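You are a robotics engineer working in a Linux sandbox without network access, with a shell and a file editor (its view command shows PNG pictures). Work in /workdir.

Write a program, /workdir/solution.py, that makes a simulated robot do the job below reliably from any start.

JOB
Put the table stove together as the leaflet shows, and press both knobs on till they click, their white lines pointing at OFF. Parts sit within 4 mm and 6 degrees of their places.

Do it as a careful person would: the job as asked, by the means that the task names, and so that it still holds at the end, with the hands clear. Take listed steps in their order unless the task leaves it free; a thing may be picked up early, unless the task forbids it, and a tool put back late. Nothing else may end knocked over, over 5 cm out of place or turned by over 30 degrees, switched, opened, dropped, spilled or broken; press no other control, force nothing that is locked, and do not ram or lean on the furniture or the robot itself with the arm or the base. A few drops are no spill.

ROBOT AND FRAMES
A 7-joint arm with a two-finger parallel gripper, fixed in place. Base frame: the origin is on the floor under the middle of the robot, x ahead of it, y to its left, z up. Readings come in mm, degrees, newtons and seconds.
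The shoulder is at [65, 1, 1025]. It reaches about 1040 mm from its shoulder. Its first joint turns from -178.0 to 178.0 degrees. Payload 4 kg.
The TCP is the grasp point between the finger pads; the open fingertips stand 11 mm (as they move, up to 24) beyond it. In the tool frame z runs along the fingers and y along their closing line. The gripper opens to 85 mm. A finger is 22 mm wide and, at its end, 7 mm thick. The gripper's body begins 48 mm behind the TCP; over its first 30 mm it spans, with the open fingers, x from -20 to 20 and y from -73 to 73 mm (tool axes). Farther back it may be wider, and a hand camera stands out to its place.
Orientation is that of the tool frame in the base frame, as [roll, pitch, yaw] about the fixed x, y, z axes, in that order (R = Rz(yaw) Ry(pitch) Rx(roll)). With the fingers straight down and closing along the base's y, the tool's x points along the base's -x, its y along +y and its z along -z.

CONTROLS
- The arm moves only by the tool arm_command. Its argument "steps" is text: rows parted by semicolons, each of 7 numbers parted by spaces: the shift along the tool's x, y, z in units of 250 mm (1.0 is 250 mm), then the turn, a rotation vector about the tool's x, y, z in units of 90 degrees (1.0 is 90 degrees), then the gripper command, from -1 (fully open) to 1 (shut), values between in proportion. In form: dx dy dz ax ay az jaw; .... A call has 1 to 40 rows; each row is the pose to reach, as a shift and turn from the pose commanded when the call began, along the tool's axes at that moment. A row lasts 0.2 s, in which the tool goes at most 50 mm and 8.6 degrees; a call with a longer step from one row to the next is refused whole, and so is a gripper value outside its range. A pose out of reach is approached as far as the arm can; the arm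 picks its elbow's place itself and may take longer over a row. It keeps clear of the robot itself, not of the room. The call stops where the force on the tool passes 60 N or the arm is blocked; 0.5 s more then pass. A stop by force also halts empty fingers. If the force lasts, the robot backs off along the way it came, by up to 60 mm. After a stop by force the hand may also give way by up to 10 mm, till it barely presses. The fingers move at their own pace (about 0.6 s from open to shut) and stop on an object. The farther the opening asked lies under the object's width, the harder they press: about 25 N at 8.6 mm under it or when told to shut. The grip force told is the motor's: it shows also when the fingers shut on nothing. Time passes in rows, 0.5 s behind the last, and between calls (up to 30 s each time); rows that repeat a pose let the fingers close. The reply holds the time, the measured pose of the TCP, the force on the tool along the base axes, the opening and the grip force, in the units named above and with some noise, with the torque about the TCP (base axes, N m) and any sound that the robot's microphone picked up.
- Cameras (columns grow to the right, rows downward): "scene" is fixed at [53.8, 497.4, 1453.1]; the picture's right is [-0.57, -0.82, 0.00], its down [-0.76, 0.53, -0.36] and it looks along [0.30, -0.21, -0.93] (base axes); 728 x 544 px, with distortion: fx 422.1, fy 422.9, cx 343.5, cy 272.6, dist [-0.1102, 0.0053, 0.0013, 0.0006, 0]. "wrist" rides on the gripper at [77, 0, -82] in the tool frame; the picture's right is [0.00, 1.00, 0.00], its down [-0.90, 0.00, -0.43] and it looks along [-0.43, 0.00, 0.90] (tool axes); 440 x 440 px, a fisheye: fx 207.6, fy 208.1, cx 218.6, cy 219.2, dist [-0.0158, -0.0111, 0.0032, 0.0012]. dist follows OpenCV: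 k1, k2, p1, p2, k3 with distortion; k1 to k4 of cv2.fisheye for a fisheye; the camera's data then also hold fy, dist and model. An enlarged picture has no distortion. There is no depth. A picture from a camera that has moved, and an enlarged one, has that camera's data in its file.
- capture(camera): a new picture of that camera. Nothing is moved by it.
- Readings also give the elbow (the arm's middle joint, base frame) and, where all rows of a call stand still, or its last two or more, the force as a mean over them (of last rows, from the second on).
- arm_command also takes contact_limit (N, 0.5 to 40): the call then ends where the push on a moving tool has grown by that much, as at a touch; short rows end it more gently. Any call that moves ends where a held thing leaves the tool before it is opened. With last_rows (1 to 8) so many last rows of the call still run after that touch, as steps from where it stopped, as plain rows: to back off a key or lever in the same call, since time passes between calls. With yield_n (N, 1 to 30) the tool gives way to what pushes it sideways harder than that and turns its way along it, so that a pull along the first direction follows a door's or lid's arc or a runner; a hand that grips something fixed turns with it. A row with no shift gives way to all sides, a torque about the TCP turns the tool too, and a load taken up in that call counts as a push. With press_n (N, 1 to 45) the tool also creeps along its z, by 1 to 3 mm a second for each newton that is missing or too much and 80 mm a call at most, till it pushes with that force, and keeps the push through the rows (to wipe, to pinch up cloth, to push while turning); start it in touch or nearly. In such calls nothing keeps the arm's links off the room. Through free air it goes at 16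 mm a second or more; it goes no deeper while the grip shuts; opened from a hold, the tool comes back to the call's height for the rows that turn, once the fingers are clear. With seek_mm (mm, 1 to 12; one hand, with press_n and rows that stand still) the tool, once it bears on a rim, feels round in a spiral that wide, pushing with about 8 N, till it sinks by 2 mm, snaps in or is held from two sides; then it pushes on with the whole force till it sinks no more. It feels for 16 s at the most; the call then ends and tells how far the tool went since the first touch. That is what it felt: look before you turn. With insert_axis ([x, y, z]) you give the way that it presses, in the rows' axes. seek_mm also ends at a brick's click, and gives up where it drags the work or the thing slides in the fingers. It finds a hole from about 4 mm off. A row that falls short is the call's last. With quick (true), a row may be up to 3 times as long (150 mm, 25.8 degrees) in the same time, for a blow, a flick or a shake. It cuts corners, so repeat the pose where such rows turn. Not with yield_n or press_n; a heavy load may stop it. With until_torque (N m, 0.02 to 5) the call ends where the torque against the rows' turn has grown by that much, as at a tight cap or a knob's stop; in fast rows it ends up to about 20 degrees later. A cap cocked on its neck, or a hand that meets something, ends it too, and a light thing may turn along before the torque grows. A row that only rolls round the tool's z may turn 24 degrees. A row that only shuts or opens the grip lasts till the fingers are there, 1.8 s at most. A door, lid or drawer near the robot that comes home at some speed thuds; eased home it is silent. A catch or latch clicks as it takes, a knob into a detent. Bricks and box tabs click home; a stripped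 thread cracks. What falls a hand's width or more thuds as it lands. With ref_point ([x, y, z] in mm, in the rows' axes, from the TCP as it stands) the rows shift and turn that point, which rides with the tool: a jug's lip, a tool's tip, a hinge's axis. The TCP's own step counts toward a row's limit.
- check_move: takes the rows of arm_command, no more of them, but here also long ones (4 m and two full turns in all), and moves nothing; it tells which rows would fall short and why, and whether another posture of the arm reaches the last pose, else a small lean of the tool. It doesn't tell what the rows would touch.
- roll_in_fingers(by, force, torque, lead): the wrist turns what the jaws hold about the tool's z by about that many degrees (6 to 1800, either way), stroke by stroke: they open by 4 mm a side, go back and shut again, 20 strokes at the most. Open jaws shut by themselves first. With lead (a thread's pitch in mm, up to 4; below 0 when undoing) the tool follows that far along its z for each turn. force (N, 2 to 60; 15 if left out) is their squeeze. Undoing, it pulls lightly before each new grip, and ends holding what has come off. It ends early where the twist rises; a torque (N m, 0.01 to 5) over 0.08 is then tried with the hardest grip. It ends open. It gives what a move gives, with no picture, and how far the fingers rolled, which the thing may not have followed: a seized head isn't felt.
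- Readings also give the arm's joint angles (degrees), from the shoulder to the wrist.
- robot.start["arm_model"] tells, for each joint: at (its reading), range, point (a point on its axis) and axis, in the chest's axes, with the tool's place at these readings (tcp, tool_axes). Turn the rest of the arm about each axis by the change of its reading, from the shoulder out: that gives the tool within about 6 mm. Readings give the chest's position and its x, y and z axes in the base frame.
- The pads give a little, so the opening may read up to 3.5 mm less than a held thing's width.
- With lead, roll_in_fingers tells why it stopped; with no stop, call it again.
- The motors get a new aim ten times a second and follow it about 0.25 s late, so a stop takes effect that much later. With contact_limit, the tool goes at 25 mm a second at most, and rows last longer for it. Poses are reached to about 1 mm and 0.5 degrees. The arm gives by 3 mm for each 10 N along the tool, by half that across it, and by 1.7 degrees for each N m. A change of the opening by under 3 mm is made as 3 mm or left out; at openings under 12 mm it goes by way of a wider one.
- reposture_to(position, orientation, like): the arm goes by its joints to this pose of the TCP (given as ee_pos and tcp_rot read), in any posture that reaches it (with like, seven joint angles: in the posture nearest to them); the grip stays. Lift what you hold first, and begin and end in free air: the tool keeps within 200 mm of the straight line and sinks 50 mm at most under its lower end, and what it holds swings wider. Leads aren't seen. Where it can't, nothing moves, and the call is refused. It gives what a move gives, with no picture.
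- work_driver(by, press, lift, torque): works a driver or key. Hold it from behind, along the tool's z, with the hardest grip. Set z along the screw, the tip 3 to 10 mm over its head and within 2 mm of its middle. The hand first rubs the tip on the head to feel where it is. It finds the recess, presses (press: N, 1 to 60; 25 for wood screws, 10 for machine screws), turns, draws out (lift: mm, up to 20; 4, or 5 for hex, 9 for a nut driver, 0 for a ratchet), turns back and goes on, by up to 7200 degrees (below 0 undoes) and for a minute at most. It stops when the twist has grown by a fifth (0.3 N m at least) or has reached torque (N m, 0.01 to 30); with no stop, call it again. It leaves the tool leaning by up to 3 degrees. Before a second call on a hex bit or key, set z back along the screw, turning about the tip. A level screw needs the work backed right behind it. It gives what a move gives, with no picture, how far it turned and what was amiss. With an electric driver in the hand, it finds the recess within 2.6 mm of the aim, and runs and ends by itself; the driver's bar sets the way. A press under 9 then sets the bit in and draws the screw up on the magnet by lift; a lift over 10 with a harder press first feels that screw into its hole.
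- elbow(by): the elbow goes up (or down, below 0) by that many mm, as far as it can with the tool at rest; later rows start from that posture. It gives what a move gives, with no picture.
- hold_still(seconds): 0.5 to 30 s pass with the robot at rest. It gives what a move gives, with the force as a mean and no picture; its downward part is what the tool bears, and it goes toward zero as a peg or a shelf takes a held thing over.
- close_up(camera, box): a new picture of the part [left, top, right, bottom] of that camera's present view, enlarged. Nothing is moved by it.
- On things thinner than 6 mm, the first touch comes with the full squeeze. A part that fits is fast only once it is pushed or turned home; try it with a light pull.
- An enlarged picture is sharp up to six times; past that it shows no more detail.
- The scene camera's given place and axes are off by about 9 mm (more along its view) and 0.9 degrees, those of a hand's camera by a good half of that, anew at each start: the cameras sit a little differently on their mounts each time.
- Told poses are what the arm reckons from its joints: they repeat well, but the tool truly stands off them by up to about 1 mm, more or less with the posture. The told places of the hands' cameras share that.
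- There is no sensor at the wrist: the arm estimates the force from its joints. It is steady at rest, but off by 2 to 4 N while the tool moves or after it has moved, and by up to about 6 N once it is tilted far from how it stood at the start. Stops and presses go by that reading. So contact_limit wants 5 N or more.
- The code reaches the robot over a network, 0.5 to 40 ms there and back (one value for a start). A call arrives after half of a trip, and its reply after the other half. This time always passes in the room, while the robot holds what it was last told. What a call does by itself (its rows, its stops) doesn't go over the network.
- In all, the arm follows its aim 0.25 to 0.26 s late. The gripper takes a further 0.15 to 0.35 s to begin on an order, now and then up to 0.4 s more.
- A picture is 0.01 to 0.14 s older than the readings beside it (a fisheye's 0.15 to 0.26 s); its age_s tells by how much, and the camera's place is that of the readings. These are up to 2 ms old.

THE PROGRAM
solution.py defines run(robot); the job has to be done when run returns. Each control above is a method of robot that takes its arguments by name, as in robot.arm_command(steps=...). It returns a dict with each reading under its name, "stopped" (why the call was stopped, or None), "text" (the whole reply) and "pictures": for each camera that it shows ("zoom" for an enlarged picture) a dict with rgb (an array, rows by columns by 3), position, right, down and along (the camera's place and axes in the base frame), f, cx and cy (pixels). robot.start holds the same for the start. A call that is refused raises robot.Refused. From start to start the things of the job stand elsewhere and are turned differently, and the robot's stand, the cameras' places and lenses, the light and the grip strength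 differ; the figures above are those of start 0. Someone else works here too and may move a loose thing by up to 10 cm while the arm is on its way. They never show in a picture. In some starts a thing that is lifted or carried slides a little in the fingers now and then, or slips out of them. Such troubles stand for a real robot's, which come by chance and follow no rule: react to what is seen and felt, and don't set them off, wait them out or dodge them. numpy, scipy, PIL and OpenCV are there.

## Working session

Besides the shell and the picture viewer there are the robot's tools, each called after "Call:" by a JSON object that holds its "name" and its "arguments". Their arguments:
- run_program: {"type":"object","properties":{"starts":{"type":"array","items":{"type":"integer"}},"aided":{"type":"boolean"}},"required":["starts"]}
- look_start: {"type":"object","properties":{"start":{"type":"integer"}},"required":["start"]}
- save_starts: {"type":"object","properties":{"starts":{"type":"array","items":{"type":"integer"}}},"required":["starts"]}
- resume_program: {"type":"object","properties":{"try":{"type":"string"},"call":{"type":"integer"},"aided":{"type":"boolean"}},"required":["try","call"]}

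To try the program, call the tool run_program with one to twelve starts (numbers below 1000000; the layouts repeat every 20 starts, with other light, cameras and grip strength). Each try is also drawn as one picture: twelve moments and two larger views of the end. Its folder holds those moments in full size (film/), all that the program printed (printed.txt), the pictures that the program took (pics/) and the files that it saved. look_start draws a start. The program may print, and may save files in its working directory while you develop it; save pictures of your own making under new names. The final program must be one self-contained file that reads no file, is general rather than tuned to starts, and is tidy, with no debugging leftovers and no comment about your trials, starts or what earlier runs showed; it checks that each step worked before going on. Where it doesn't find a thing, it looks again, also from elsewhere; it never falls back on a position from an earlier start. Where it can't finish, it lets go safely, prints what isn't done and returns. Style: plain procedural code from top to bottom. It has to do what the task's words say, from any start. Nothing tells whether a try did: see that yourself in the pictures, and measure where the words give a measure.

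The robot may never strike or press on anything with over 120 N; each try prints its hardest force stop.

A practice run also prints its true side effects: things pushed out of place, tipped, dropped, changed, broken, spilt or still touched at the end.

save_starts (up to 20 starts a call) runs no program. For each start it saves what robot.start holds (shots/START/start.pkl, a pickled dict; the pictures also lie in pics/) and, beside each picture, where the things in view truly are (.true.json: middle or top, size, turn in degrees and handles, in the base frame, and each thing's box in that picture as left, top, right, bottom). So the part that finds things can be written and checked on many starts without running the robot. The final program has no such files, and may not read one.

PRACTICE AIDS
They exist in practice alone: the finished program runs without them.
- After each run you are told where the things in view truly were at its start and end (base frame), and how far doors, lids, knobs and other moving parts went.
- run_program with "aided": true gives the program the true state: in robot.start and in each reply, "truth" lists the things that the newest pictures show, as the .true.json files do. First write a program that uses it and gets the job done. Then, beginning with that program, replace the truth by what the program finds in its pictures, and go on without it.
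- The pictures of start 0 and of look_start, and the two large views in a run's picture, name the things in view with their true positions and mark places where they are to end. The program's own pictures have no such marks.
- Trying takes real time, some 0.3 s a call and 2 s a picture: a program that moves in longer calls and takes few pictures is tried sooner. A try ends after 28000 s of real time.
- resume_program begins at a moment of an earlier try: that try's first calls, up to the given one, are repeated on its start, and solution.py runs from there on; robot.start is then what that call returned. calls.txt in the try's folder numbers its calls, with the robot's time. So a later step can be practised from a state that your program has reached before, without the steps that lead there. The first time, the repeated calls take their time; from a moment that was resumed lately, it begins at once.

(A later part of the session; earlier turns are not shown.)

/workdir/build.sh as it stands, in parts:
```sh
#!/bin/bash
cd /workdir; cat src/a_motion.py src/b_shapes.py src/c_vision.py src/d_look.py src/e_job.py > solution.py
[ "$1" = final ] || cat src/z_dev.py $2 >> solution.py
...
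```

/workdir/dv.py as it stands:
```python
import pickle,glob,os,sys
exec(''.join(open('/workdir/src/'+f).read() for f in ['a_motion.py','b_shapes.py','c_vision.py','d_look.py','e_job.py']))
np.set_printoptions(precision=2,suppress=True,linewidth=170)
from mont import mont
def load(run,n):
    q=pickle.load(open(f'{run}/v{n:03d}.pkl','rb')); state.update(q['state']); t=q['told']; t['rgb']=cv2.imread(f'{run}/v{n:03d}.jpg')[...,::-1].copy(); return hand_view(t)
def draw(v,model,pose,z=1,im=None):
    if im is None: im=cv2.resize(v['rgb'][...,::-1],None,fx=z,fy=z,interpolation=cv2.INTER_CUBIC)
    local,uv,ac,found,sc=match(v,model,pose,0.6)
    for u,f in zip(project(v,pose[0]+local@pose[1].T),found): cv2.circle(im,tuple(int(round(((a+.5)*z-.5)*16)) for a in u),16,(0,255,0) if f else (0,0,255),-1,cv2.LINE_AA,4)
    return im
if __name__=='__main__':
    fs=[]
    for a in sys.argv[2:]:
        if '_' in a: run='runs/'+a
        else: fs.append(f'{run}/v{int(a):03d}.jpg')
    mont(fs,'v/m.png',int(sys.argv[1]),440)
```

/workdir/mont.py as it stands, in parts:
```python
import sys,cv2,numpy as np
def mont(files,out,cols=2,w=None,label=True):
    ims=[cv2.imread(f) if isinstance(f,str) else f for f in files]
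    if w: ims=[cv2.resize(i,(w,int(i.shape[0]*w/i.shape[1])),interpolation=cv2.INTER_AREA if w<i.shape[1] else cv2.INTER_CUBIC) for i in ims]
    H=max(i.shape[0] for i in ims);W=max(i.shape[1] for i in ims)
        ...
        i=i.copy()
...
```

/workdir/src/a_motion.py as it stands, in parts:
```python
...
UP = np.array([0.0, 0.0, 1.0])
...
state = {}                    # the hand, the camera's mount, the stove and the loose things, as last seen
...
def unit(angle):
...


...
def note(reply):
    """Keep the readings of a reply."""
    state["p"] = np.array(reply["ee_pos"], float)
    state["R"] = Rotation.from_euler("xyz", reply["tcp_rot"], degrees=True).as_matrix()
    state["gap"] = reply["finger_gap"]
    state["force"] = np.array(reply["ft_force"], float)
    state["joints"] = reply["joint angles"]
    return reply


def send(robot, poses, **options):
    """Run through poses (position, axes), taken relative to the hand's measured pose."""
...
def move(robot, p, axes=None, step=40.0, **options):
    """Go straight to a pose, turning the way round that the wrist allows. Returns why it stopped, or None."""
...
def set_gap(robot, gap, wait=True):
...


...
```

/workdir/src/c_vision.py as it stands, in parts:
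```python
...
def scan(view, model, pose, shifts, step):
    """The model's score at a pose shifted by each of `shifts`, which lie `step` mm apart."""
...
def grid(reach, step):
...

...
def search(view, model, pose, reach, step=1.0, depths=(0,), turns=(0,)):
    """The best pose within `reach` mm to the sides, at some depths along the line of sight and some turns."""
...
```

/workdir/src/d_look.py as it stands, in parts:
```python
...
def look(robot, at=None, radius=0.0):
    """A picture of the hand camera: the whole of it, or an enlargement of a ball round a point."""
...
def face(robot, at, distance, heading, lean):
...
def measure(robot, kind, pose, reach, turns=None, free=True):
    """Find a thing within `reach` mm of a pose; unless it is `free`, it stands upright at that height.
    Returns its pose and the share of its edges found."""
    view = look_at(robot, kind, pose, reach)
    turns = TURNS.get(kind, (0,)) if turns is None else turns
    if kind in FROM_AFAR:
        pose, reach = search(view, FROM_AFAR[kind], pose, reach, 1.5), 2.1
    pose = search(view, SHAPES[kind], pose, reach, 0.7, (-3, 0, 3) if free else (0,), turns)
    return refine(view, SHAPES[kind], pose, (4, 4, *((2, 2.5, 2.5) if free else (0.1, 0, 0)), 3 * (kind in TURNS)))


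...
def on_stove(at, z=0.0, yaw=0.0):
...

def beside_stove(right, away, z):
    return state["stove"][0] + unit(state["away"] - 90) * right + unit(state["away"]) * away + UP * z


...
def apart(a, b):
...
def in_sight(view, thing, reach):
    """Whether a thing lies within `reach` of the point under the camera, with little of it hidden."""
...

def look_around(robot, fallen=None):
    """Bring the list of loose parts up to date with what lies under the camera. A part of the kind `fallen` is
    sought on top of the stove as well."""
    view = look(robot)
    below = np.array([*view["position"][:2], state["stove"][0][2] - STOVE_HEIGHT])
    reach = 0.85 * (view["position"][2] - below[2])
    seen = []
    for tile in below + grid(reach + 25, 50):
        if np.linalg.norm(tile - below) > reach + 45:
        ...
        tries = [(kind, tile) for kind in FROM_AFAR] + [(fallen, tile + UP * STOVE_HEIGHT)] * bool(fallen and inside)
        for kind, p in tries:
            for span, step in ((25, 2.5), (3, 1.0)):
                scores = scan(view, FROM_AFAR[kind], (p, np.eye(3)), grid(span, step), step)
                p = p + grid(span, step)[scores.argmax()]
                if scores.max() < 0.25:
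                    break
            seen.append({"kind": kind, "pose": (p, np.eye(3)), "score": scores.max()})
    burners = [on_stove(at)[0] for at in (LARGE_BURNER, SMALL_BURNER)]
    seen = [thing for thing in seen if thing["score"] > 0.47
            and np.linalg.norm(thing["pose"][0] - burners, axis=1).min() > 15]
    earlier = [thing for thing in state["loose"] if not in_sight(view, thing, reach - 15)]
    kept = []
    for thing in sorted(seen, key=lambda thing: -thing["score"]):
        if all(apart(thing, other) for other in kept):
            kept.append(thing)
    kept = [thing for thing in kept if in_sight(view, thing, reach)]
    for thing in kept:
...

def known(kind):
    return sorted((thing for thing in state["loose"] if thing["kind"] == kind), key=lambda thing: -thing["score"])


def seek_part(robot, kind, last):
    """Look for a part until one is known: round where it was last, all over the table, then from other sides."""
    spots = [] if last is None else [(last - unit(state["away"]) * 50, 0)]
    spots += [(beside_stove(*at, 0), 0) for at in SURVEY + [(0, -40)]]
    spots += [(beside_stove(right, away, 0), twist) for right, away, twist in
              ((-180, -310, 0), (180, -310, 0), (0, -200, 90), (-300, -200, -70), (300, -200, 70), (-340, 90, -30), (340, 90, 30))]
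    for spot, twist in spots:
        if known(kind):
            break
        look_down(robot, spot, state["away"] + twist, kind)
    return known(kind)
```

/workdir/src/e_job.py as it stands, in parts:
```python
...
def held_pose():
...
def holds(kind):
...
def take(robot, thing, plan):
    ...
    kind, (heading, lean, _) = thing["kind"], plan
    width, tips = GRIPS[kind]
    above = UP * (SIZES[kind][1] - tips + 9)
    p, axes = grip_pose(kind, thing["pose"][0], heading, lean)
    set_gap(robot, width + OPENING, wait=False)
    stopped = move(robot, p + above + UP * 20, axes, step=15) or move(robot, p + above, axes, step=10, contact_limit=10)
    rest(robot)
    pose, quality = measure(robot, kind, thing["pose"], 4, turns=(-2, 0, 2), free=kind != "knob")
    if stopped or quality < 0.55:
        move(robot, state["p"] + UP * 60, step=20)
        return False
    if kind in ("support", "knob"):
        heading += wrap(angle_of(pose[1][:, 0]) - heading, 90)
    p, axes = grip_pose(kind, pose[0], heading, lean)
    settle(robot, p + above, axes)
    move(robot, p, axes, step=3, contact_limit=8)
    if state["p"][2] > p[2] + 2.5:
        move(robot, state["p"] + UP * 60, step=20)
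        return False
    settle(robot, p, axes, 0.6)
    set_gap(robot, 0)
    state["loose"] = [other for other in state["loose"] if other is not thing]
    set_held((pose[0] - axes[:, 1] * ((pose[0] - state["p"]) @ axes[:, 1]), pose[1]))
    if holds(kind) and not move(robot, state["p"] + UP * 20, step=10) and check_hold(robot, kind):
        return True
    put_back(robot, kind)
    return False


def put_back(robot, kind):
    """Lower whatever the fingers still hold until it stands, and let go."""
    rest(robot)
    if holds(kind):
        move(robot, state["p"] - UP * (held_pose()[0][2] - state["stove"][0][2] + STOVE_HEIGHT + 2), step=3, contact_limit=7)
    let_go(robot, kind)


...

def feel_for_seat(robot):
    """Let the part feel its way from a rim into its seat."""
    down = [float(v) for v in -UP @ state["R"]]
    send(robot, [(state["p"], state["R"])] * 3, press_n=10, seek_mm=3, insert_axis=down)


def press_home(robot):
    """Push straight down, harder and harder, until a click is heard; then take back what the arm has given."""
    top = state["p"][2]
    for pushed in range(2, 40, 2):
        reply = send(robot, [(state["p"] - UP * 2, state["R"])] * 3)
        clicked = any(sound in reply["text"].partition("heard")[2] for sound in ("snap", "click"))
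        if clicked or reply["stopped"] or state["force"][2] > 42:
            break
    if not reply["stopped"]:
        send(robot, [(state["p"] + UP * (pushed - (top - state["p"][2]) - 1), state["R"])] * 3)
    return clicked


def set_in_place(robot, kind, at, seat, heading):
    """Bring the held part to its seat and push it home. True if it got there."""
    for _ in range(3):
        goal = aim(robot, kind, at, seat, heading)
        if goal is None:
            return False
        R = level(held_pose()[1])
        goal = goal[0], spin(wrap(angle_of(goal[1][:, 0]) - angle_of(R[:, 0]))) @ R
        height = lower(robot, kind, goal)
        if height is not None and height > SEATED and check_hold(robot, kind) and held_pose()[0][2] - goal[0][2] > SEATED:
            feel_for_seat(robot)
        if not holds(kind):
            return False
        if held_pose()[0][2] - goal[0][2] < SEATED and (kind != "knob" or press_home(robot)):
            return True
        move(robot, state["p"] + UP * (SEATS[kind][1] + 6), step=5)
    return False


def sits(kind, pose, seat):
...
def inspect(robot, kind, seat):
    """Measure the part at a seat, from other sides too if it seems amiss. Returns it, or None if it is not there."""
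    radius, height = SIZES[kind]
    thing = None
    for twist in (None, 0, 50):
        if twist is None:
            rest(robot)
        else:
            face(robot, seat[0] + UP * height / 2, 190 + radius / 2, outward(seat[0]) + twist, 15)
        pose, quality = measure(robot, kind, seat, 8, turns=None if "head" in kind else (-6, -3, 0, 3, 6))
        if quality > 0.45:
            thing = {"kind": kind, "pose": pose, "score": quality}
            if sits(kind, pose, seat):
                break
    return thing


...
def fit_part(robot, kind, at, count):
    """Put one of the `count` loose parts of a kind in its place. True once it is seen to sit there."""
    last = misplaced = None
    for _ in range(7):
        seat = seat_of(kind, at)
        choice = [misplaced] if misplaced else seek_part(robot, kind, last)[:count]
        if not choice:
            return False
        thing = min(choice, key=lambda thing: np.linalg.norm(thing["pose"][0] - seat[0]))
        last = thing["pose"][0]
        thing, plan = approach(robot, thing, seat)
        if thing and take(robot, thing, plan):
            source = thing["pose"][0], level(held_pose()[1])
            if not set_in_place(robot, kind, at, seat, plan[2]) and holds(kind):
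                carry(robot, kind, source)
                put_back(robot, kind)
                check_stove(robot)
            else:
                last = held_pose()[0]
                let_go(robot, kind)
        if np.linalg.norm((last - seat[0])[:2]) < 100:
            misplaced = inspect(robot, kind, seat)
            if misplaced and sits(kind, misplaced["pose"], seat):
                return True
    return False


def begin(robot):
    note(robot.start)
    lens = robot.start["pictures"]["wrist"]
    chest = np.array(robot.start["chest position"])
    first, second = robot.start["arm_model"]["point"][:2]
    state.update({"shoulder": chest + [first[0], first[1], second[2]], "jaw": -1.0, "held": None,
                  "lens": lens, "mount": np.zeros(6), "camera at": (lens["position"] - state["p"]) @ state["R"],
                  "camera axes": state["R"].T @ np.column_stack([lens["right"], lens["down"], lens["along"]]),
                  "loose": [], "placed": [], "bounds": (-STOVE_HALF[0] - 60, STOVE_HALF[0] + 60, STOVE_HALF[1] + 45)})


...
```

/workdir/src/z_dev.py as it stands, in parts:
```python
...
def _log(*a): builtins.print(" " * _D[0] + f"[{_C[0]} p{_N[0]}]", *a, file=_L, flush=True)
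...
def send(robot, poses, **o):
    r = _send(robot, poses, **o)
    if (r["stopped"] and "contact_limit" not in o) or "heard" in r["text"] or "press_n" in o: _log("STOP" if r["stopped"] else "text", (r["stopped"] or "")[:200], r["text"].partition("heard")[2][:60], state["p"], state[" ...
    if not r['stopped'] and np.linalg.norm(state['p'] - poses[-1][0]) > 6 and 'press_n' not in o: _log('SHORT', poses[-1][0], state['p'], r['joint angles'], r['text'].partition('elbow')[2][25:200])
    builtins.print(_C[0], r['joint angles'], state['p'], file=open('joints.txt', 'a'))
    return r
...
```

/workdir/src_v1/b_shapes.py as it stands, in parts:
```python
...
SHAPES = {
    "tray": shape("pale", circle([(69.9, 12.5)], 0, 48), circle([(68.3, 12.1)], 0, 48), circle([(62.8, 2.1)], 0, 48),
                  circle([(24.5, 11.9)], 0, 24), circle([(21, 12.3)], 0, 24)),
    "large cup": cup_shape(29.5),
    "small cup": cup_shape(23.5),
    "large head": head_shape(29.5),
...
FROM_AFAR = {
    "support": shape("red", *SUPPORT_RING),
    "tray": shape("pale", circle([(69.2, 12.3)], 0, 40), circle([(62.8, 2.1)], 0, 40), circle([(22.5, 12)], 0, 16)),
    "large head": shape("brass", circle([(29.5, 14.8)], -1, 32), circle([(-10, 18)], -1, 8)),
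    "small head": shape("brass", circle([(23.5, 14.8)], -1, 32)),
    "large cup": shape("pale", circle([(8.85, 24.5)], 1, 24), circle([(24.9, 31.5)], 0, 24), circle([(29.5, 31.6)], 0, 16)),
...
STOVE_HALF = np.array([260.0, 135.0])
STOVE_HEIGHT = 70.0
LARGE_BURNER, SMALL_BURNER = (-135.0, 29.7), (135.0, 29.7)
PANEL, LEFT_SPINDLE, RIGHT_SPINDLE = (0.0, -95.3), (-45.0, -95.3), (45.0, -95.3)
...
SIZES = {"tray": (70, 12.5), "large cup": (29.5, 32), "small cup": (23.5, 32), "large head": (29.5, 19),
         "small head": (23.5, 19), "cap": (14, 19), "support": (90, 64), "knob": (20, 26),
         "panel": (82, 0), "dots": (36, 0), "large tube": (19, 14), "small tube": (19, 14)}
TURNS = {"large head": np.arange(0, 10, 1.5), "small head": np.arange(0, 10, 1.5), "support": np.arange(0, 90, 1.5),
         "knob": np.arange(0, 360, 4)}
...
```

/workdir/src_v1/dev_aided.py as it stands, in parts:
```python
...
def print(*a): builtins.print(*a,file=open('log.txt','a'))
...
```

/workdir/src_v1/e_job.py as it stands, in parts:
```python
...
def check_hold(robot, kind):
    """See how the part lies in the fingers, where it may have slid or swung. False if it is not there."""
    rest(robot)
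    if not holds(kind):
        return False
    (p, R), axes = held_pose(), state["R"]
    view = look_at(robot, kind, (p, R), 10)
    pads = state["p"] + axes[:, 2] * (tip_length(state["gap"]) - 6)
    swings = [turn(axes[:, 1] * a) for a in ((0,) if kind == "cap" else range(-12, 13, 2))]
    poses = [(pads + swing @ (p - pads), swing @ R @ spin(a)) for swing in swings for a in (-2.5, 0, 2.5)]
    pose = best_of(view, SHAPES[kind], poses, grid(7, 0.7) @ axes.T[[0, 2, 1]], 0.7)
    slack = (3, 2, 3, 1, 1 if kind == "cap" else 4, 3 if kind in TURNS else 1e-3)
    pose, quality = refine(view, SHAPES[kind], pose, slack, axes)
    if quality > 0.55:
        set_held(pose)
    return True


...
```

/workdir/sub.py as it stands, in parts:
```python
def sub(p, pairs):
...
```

View /workdir/v/m.png

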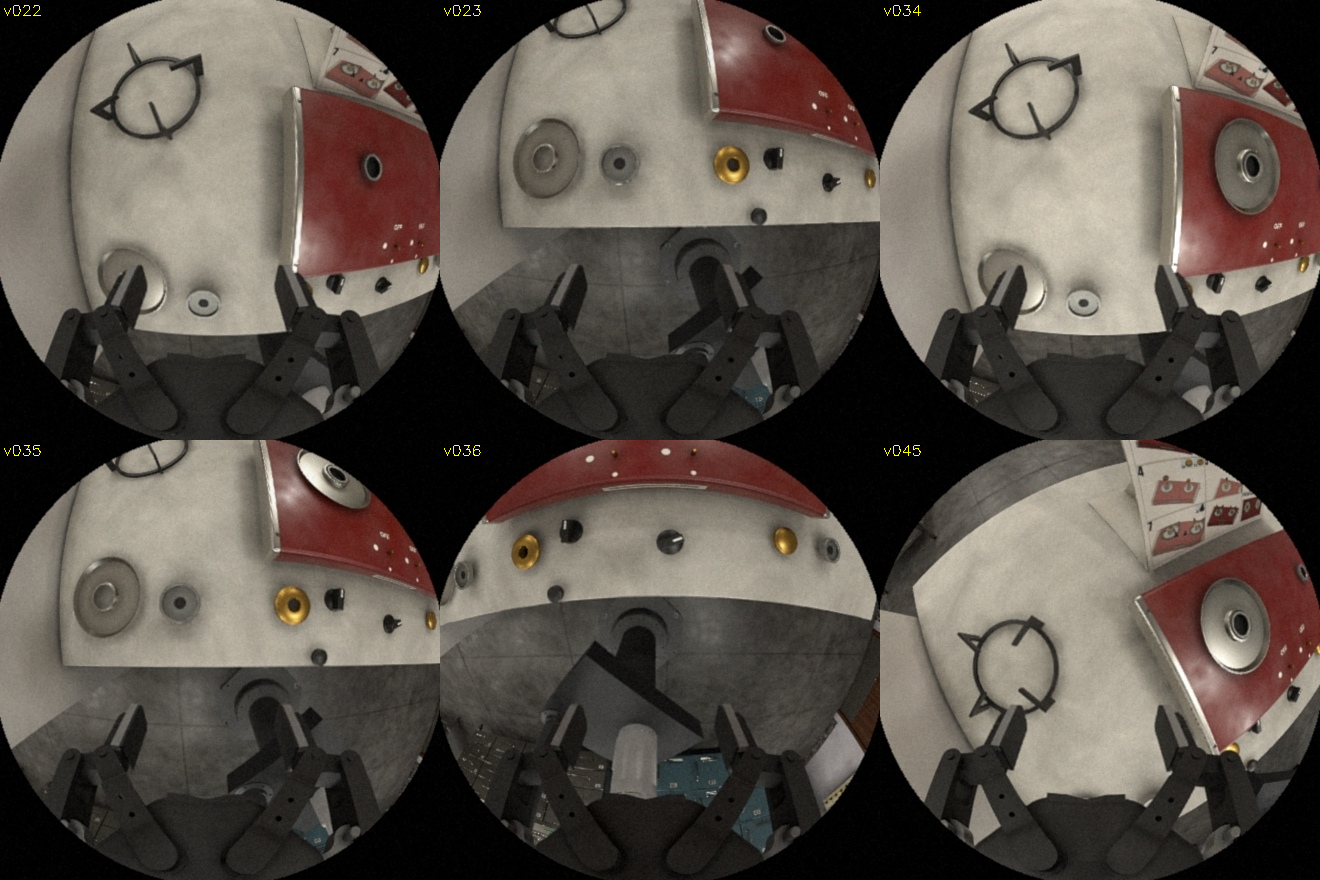

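```bash
cd /workdir && python3 - <<'E'
from dv import *
for n in (23,35):
    v=load('runs/014_start31',n)
    for k in FROM_AFAR:
        g=grid(16,1.0); s=scan(v,FROM_AFAR[k],(np.array([46,647,740.5]),np.eye(3)),g,1.0); print(n,k,g[s.argmax()],s.max().round(2))
E
sed -n '30,47p;64,72p;104,114p' runs/014_start35/log.txt | cut -c1-170; for d in runs/013* runs/014*; do grep -m5 look_around $d/log.txt | tail -1 | grep -o "[a-z ]*\[[-0-9, ]*\]0\.[0-9]*" | sed 's/\[.*\]/ /' ; done | awk '{k=$0; sub(/ 0\..*/,"",k); v[k]=v[k]" "$NF} END{for(k in v) print k, v[k]}'
```

```text
23 support [9. 9. 0.] 0.21
23 tray [2. 3. 0.] 0.52
23 large head [-8.  9.  0.] 0.05
23 small head [10.  6.  0.] 0.06
23 large cup [  8. -14.   0.] 0.26
23 small cup [ 6. -7.  0.] 0.28
23 knob [-4.  9.  0.] 0.63
23 cap [4. 7. 0.] 0.32
35 support [9. 5. 0.] 0.22
35 tray [2. 1. 0.] 0.54
35 large head [10. -6.  0.] 0.06
35 small head [-10.  15.   0.] 0.07
35 large cup [ 11. -14.   0.] 0.23
35 small cup [13. -6.  0.] 0.23
35 knob [-4.  9.  0.] 0.59
35 cap [3. 8. 0.] 0.3
  [116 p37] check_hold  -> True [-1.3  0.3 25.6] tilt [-0.2  0.1 -0. ] q 0.86 gap 47.9
 [116 p37] take  -> True 
  [117 p37] STOP stopped in row 4: the held thing left the tool; the commanded pose is now the measured one  [704.6  91.8 832.1] [ 1.9  0.5 -0.7] 0.0
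 [117 p37] set_in_place  -> False 
 [123 p38] look_around  -> None cap[356, 352]0.82 small head[514, 182]0.78 knob[376, 229]0.78 knob[304, 310]0.76 support[876, 217]0.75 large head[253, 375]0.73 small cup[
 [123 p38] plan_grip  -> (1.97 3 34.26) 
 [127 p39] look_around  -> None cap[356, 352]0.82 small head[514, 182]0.78 knob[376, 229]0.78 knob[304, 310]0.76 support[876, 217]0.75 large head[253, 375]0.73 small cup[
 [128 p40] measure (tray [703.6  92.  739.7]y0.0t0.0 12) -> ([704.2  92.3 739.6]y0.0t0.1 0.86) 
 [128 p40] plan_grip  -> (1.97 3 34.26) 
  [132 p41] measure (tray [704.2  92.3 739.6]y0.0t0.1 4) -> ([710.   91.5 740.1]y-2.0t1.9 0.14) 
 [133 p41] take  -> False 
 [133 p41] plan_grip  -> (1.97 3 34.26) 
 [136 p42] look_around  -> None cap[356, 352]0.82 small head[514, 182]0.78 knob[376, 229]0.78 knob[304, 310]0.76 support[876, 217]0.75 large head[253, 375]0.73 small cup[
 [137 p43] measure (tray [704.2  92.3 739.6]y0.0t0.1 12) -> ([708.9  82.9 741.9]y-0.0t1.1 0.10) 
 [141 p44] look_around  -> None cap[356, 352]0.82 knob[376, 229]0.78 small head[513, 182]0.77 knob[304, 310]0.76 support[876, 217]0.75 large head[253, 375]0.73 support[29
 [141 p44] plan_grip  -> (16.97 3 34.26) 
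 [145 p45] look_around  -> None cap[356, 352]0.82 knob[376, 229]0.78 small head[513, 182]0.77 knob[304, 310]0.76 large head[253, 375]0.73 support[299, 864]0.69 small cup[
 [146 p46] measure (tray [752.5  65.9 739.7]y0.0t0.0 12) -> ([751.9  65.7 739.6]y0.0t0.2 0.89) 
  [185 p54] measure (large cup [207.2 442.7 739.2]y-0.0t0.3 4) -> ([206.9 442.7 739.5]y2.0t0.1 0.97) 
  [194 p54] STOP stopped in row 2: the held thing left the tool; the commanded pose is now the measured one  [206.6 440.7 795.6] [ 2.3 -0.4 -0.7] 47.9
  [197 p54] put_back  -> None 
 [197 p54] take  -> False 
 [201 p55] look_around  -> None cap[355, 353]0.82 knob[376, 229]0.78 large head[249, 378]0.78 small head[513, 182]0.77 knob[303, 310]0.72 support[299, 864]0.69 small cup[
 [201 p55] plan_grip  -> (76.97 3 56.49) 
 [205 p56] look_around  -> None cap[355, 353]0.82 knob[376, 229]0.78 small head[513, 182]0.77 knob[303, 310]0.72 support[299, 864]0.69 large cup[207, 442]0.67 small cup[4
 [206 p57] measure (large cup [206.2 441.7 739.7]y0.0t0.0 12) -> ([207.1 440.6 738.8]y-0.0t0.3 0.97) 
 [206 p57] plan_grip  -> (76.97 3 56.49) 
  [292 p73] check_hold  -> True [-0.9  1.  27.1] tilt [-0.4  0.1 -0. ] q 0.94 gap 57.1
 [292 p73] take  -> True 
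  [293 p73] STOP stopped in row 5: the held thing left the tool; the commanded pose is now the measured one  [249.1 374.2 853.4] [ 2.7  0.2 -0.6] 33.3
 [293 p73] set_in_place  -> False 
 [299 p74] look_around  -> None cap[355, 352]0.82 small head[511, 183]0.80 large head[255, 373]0.78 knob[304, 310]0.73 knob[374, 228]0.69 support[299, 864]0.69
 [299 p74] plan_grip  -> (61.97 6 56.49) 
 [303 p75] look_around  -> None cap[356, 352]0.83 small head[511, 183]0.80 knob[302, 311]0.79 large head[255, 374]0.74 knob[374, 228]0.69 support[299, 864]0.69
 [304 p76] measure (large head [255.  372.6 739.7]y0.0t0.0 12) -> ([255.1 371.5 739.5]y8.4t0.1 0.98) 
 [304 p76] plan_grip  -> (76.97 6 56.49) 
  [308 p77] measure (large head [255.1 371.5 739.5]y8.4t0.1 4) -> ([255.1 371.6 739.6]y8.4t0.2 0.97) 
  [318 p78] check_hold  -> True [-0.7  1.3 26.5] tilt [0.1 0.  0. ] q 0.93 gap 58.8
 tray  0.71 0.60 0.70 0.63 0.66 0.58 0.60 0.58 0.62 0.61 0.69 0.55 0.65 0.60 0.63 0.62 0.68 0.59 0.69 0.64 0.69 0.66 0.72 0.54 0.68 0.65 0.64 0.64 0.61 0.71 0.64 0.68 0.66 0.66 0.62 0.71 0.61 0.64 0.60
one cap  0.84 0.83 0.82 0.82 0.84 0.83 0.85 0.82 0.82 0.85 0.81 0.83 0.82 0.82 0.83 0.82 0.83 0.84
 support  0.69 0.68 0.76 0.70 0.76 0.70 0.67 0.67 0.77 0.69 0.70 0.70 0.74 0.65 0.78 0.71 0.73 0.70 0.68 0.67 0.73 0.68 0.75 0.71 0.72 0.67 0.71 0.65 0.70 0.68 0.75 0.69 0.70 0.67 0.77 0.70 0.71 0.71 0.76 0.70
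 knob  0.74 0.72 0.76 0.72 0.76 0.58 0.79 0.70 0.71 0.62 0.79 0.73 0.62 0.61 0.76 0.67 0.75 0.64 0.78 0.74 0.77 0.58 0.80 0.79 0.75 0.69 0.64 0.76 0.54 0.77 0.71 0.78 0.76 0.82 0.74 0.74 0.70 0.81 0.73 0.69 0.65
 small head  0.77 0.78 0.78 0.78 0.77 0.79 0.73 0.78 0.80 0.80 0.79 0.80 0.76 0.81 0.77 0.79 0.74 0.75
one small head  0.78 0.75
 large head  0.74 0.72 0.75 0.70 0.71 0.77 0.77 0.80 0.78 0.78 0.77 0.71 0.69 0.76 0.71 0.73 0.79 0.69 0.76 0.79
 small cup  0.59 0.64 0.57 0.62 0.61 0.64 0.64 0.60 0.62 0.57 0.57 0.61 0.60 0.62 0.63 0.69 0.67 0.59 0.63 0.64
 large cup  0.63 0.60 0.64 0.65 0.64 0.68 0.64 0.65 0.66 0.67 0.65 0.53 0.63 0.69 0.58 0.65 0.65 0.65 0.64 0.66
 cap  0.73 0.67
```

```bash
cd /workdir && python3 - <<'E'
from sub import sub
sub('src/a_motion.py',[('''    state["joints"] = reply["joint angles"]
''','''    state["joints"] = reply["joint angles"]
    state["clicked"] |= any(sound in reply.get("text", "").partition("heard")[2] for sound in ("snap", "click"))
''')])
sub('src/d_look.py',[
('    if kind in FROM_AFAR:\n        pose, reach','    if kind in FROM_AFAR and reach > 10:\n        pose, reach'),
(('def look_around(','def known('),'''def distinct(things):
    """Of things that overlap, the likeliest. Large ones count for more, since their rings resemble small ones."""
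    kept = []
    for thing in sorted(things, key=lambda thing: -thing["score"] - SIZES[thing["kind"]][0] / 300):
        if all(apart(thing, other) for other in kept):
            kept.append(thing)
    return kept


def candidates(view, reach, sought):
    """The best place for each kind on each tile of the table under the camera; for the kind `sought`, of the stove too."""
    below = np.array([*view["position"][:2], table_height()])
    burners = [on_stove(at)[0] for at in (LARGE_BURNER, SMALL_BURNER)]
    found = []
    for tile in below + grid(reach + 25, 50):
        if np.linalg.norm(tile - below) > reach + 45:
            continue
        tries = [(kind, tile) for kind in FROM_AFAR]
        if sought and (abs((tile - state["stove"][0]) @ state["stove"][1])[:2] < STOVE_HALF).all():
            tries.append((sought, tile + UP * STOVE_HEIGHT))
        for kind, p in tries:
            for span, step in ((25, 2.5), (3, 1.0)):
                scores = scan(view, FROM_AFAR[kind], (p, np.eye(3)), grid(span, step), step)
                p = p + grid(span, step)[scores.argmax()]
                if scores.max() < 0.25:
                    break
            if scores.max() > 0.3 and np.linalg.norm(p - burners, axis=1).min() > 15:
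                found.append({"kind": kind, "pose": (p, np.eye(3)), "score": scores.max()})
    return found


def look_around(robot, sought=None):
    """Bring the list of loose parts up to date with what lies under the camera. Whatever resembles the kind `sought`
    is judged by an enlarged picture."""
    view = look(robot)
    reach = 0.85 * (view["position"][2] - table_height())
    found = candidates(view, reach, sought)
    seen = [thing for thing in distinct(thing for thing in found if thing["score"] > 0.47)
            if thing["kind"] != sought and in_sight(view, thing, reach)]
    for thing in seen:
        if thing["kind"] in ("support", "knob"):
            thing["pose"] = search(view, SHAPES[thing["kind"]], thing["pose"], 2, 2.0, turns=TURNS[thing["kind"]][::2])
    for thing in distinct(thing for thing in found if thing["kind"] == sought and is_loose(thing))[:3]:
        pose, quality = measure(robot, sought, thing["pose"], 3, free=sought != "knob")
        if quality > 0.58:
            seen.append({"kind": sought, "pose": pose, "score": 0.3 + quality})
    state["loose"] = distinct(seen + [thing for thing in state["loose"] if not in_sight(view, thing, reach - 15)])


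def look_down(robot, at, twist=0, sought=None):
    face(robot, np.array([*at[:2], table_height() + 310]), 0, state["away"] + twist, 15)
    look_around(robot, sought)


'''),
('def beside_stove(','''def table_height():
    return state["stove"][0][2] - STOVE_HEIGHT


def beside_stove('''),
('look_down(robot, spot, state["away"] + twist, kind)','look_down(robot, spot, twist, kind)'),
(' and is_loose(thing))',')'),
('    burners = [on_stove(at)[0] for at in (LARGE_BURNER, SMALL_BURNER)]\n','    taken = [on_stove(at)[0] for at in (LARGE_BURNER, SMALL_BURNER, LEFT_SPINDLE, RIGHT_SPINDLE)]\n'),
('np.linalg.norm(p - burners, axis=1)','np.linalg.norm(p - taken, axis=1)'),
])
sub('src/e_job.py',[
('''    if stopped or quality < 0.55:
        move(robot, state["p"] + UP * 60, step=20)
''','''    state["loose"] = [other for other in state["loose"] if other is not thing]
    if stopped or quality < 0.55:
        move(robot, state["p"] + UP * 60, step=20)
'''),
('''    set_gap(robot, 0)
    state["loose"] = [other for other in state["loose"] if other is not thing]
''','''    set_gap(robot, 0)
'''),
('not move(robot, state["p"] + UP * 20, step=10) and','not move(robot, state["p"] + UP * 20, step=4, contact_limit=15) and'),
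('(held_pose()[0][2] - state["stove"][0][2] + STOVE_HEIGHT + 2)','(held_pose()[0][2] - table_height() + 2)'),
(('def feel_for_seat(','def set_in_place('),'''def feel_for_seat(robot):
    """Let the part feel its way from a rim into its seat, and leave the hand resting lightly."""
    down = [float(v) for v in -UP @ state["R"]]
    if not send(robot, [(state["p"], state["R"])] * 3, press_n=10, seek_mm=3, insert_axis=down)["stopped"]:
        move(robot, state["p"] - UP * 12, step=1.5, contact_limit=5)


def press_home(robot):
    """Push straight down, harder and harder, and take back what the arm has given. True if the part has clicked,
    or else withstands a light pull."""
    top, pushed, stopped = state["p"][2], 0, None
    while not (state["clicked"] or stopped or pushed >= 40 or state["force"][2] > 42):
        stopped = send(robot, [(state["p"] - UP * 2, state["R"])] * 3)["stopped"]
        pushed += 2
    if not stopped:
        send(robot, [(state["p"] + UP * max(0, pushed - (top - state["p"][2]) - 1), state["R"])] * 3)
    if not state["clicked"]:
        top = state["p"][2]
        move(robot, state["p"] + UP * 15, step=1.5, contact_limit=6)
        state["clicked"] = holds("knob") and state["p"][2] < top + 2
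    return state["clicked"]


'''),
('        if quality > 0.45:\n            thing =','        if quality > 0.55:\n            thing ='),
('''    last = misplaced = None
    for _ in range(7):
''','''    last = misplaced = None
    state["clicked"] = False
    for _ in range(9):
'''),
('if misplaced and sits(kind, misplaced["pose"], seat):','if misplaced and sits(kind, misplaced["pose"], seat) and (kind != "knob" or state["clicked"]):'),
('''def begin(robot):
''','''def begin(robot):
    state["clicked"] = False
'''),
])
E
cat > v/stress1.py <<'E'
# dev stress: forget parts before each step, deaf, aim offsets
_fp = fit_part
def fit_part(robot, kind, at, count):
    state["loose"] = [t for t in state["loose"] if t["kind"] != kind]
    _K[0] = 0
    return _fp(robot, kind, at, count)
_K = [0]; _rng = np.random.default_rng()
_aim = aim
def aim(robot, kind, at, seat, heading):
    g = _aim(robot, kind, at, seat, heading); _K[0] += 1
    if g is not None and _K[0] == 1:
        d = unit(_rng.uniform(0, 360)) * (3.2 if kind == "support" else 2.6); _log("OFFSET", d); g = g[0] + d, g[1]
    return g
_note = note
def note(reply):
    c = state["clicked"]; r = _note(reply)
    if len(state.get("placed", [])) == 10: state["clicked"] = c
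    return r
E
sed -i 's/and np.linalg.norm(state\[.p.\] - poses\[-1\]\[0\]) > 6 and/and np.linalg.norm(state["p"] - poses[-1][0]) > 6 and not state["clicked"] and/' src/z_dev.py; sed -i "s/r\['text'\].partition('elbow')\[2\]\[25:200\]/r['text'].partition('elbow')[2][25:200].replace(chr(10), ' ')/" src/z_dev.py
./build.sh dev v/stress1.py
```

```text
1164 solution.py
```

Call:
{"name": "run_program", "arguments": {"starts": [31,37,38,39]}}

```text
start 31: the program ran to its end; ended at 760 s after 667 calls; force stops 0; side effects: none; picture: runs/015_start31/film.png
truly, at the start (base frame, mm): table stove middle [545.0, 402.0, 782.0], turned -45.0 degrees; drip tray middle [46.0, 647.0, 746.0], turned -136.0 degrees; large burner cup middle [126.0, 536.0, 756.0], turned 48.0 degrees; large burner head middle [246.0, 417.0, 749.0], turned -141.0 degrees; pan support middle [311.0, 841.0, 772.0], turned -67.0 degrees; drip tray middle [694.0, -64.0, 746.0], turned 73.0 degrees; small burner cup middle [629.0, 66.0, 756.0], turned 141.0 degrees; small burner head middle [553.0, 129.0, 749.0], turned 99.0 degrees; pan support middle [880.0, 158.0, 772.0], turned -82.0 degrees; simmer cap middle [225.0, 324.0, 749.0], turned 34.0 degrees; stove knob middle [316.0, 370.0, 753.0], turned -51.0 degrees; stove knob middle [401.0, 242.0, 753.0], turned -113.0 degrees
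truly, at the end (base frame, mm): table stove middle [545.0, 402.0, 782.0], turned -45.0 degrees; drip tray middle [463.0, 527.0, 816.0], turned -143.0 degrees; large burner cup middle [462.0, 527.0, 828.0], turned 12.0 degrees; large burner head middle [462.0, 528.0, 847.0], turned -143.0 degrees; pan support middle [463.0, 528.0, 842.0], turned -45.0 degrees; drip tray middle [655.0, 337.0, 816.0], turned 75.0 degrees; small burner cup middle [653.0, 336.0, 828.0], turned 129.0 degrees; small burner head middle [653.0, 337.0, 847.0], turned 99.0 degrees; pan support middle [656.0, 337.0, 842.0], turned -135.0 degrees; simmer cap middle [463.0, 528.0, 858.0], turned 27.0 degrees; stove knob middle [502.0, 311.0, 824.0], turned -45.0 degrees; stove knob middle [438.0, 374.0, 824.0], turned -45.0 degrees; stove leaflet middle [743.0, 597.0, 873.0], turned -41.0 degrees
The stove is put together, with both knobs at OFF.

start 37: the program ran to its end; ended at 750 s after 631 calls; force stops 0; side effects: none; picture: runs/015_start37/film.png
truly, at the start (base frame, mm): table stove middle [484.0, 368.0, 782.0], turned -44.0 degrees; drip tray middle [94.0, 546.0, 746.0], turned 48.0 degrees; large burner cup middle [140.0, 394.0, 756.0], turned -56.0 degrees; large burner head middle [220.0, 307.0, 749.0], turned -146.0 degrees; pan support middle [265.0, 695.0, 772.0], turned 130.0 degrees; drip tray middle [670.0, 23.0, 746.0], turned 59.0 degrees; small burner cup middle [498.0, 68.0, 756.0], turned -62.0 degrees; small burner head middle [452.0, 130.0, 749.0], turned 149.0 degrees; pan support middle [881.0, 173.0, 772.0], turned -159.0 degrees; simmer cap middle [349.0, 230.0, 749.0], turned -130.0 degrees; stove knob middle [282.0, 253.0,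 753.0], turned -127.0 degrees; stove knob middle [357.0, 136.0, 753.0], turned 9.0 degrees
truly, at the end (base frame, mm): table stove middle [484.0, 368.0, 782.0], turned -44.0 degrees; drip tray middle [400.0, 489.0, 816.0], turned 42.0 degrees; large burner cup middle [401.0, 490.0, 828.0], turned -80.0 degrees; large burner head middle [402.0, 490.0, 847.0], turned -152.0 degrees; pan support middle [400.0, 491.0, 842.0], turned 136.0 degrees; drip tray middle [594.0, 302.0, 816.0], turned 88.0 degrees; small burner cup middle [594.0, 303.0, 828.0], turned -50.0 degrees; small burner head middle [594.0, 302.0, 847.0], turned 148.0 degrees; pan support middle [594.0, 303.0, 842.0], turned -135.0 degrees; simmer cap middle [402.0, 489.0, 858.0], turned -107.0 degrees; stove knob middle [378.0, 338.0, 824.0], turned -45.0 degrees; stove knob middle [443.0, 276.0, 824.0], turned -44.0 degrees
The stove is put together, with both knobs at OFF.

start 38: the program ran to its end; ended at 776 s after 689 calls; force stops 0; side effects: none; picture: runs/015_start38/film.png
truly, at the start (base frame, mm): table stove middle [420.0, 418.0, 782.0], turned -47.0 degrees; drip tray middle [-61.0, 665.0, 746.0], turned 123.0 degrees; large burner cup middle [32.0, 510.0, 756.0], turned -43.0 degrees; large burner head middle [133.0, 408.0, 749.0], turned -37.0 degrees; pan support middle [157.0, 821.0, 772.0], turned 33.0 degrees; drip tray middle [602.0, 11.0, 746.0], turned -57.0 degrees; small burner cup middle [486.0, 88.0, 756.0], turned 43.0 degrees; small burner head middle [382.0, 167.0, 749.0], turned 32.0 degrees; pan support middle [757.0, 184.0, 772.0], turned 122.0 degrees; simmer cap middle [184.0, 338.0, 749.0], turned -44.0 degrees; stove knob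 middle [244.0, 308.0, 753.0], turned -24.0 degrees; stove knob middle [313.0, 250.0, 753.0], turned -67.0 degrees
truly, at the end (base frame, mm): table stove middle [420.0, 418.0, 782.0], turned -47.0 degrees; drip tray middle [342.0, 546.0, 816.0], turned 130.0 degrees; large burner cup middle [344.0, 546.0, 828.0], turned -70.0 degrees; large burner head middle [345.0, 547.0, 847.0], turned -46.0 degrees; pan support middle [343.0, 548.0, 842.0], turned 43.0 degrees; drip tray middle [527.0, 346.0, 816.0], turned -47.0 degrees; small burner cup middle [526.0, 347.0, 828.0], turned 66.0 degrees; small burner head middle [525.0, 348.0, 847.0], turned -3.0 degrees; pan support middle [525.0, 347.0, 842.0], turned 133.0 degrees; simmer cap middle [346.0, 547.0, 858.0], turned -56.0 degrees; stove knob middle [313.0, 395.0, 824.0], turned -47.0 degrees; stove knob middle [373.0, 329.0, 824.0], turned -47.0 degrees; stove leaflet middle [537.0, 683.0, 873.0], turned -48.0 degrees
The stove is put together, with both knobs at OFF.

start 39: the program ran to its end; ended at 526 s after 479 calls; force stops 0; side effects: none; picture: runs/015_start39/film.png
truly, at the start (base frame, mm): table stove middle [462.0, 504.0, 782.0], turned -51.0 degrees; drip tray middle [-36.0, 706.0, 746.0], turned 99.0 degrees; large burner cup middle [96.0, 626.0, 756.0], turned -151.0 degrees; large burner head middle [160.0, 461.0, 749.0], turned -5.0 degrees; pan support middle [179.0, 850.0, 772.0], turned -80.0 degrees; drip tray middle [672.0, 89.0, 746.0], turned 98.0 degrees; small burner cup middle [483.0, 139.0, 756.0], turned -24.0 degrees; small burner head middle [371.0, 207.0, 749.0], turned -174.0 degrees; pan support middle [853.0, 313.0, 772.0], turned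 1.0 degrees; simmer cap middle [204.0, 391.0, 749.0], turned -48.0 degrees; stove knob middle [279.0, 349.0, 753.0], turned -57.0 degrees; stove knob middle [329.0, 287.0, 753.0], turned 138.0 degrees
truly, at the end (base frame, mm): table stove middle [462.0, 504.0, 782.0], turned -51.0 degrees; drip tray middle [392.0, 636.0, 816.0], turned 92.0 degrees; large burner cup middle [392.0, 636.0, 828.0], turned -173.0 degrees; large burner head middle [391.0, 636.0, 847.0], turned -27.0 degrees; pan support middle [179.0, 850.0, 772.0], turned -80.0 degrees; drip tray middle [565.0, 428.0, 816.0], turned 115.0 degrees; small burner cup middle [563.0, 426.0, 828.0], turned -6.0 degrees; small burner head middle [563.0, 426.0, 847.0], turned -173.0 degrees; pan support middle [853.0, 313.0, 772.0], turned 1.0 degrees; simmer cap middle [288.0, 409.0, 749.0], turned 128.0 degrees; stove knob middle [279.0, 349.0, 753.0], turned -57.0 degrees; stove knob middle [329.0, 287.0, 753.0], turned 138.0 degrees; stove leaflet middle [604.0, 808.0, 873.0], turned -40.0 degrees
Not done: cap, support, support, knob, knob
```

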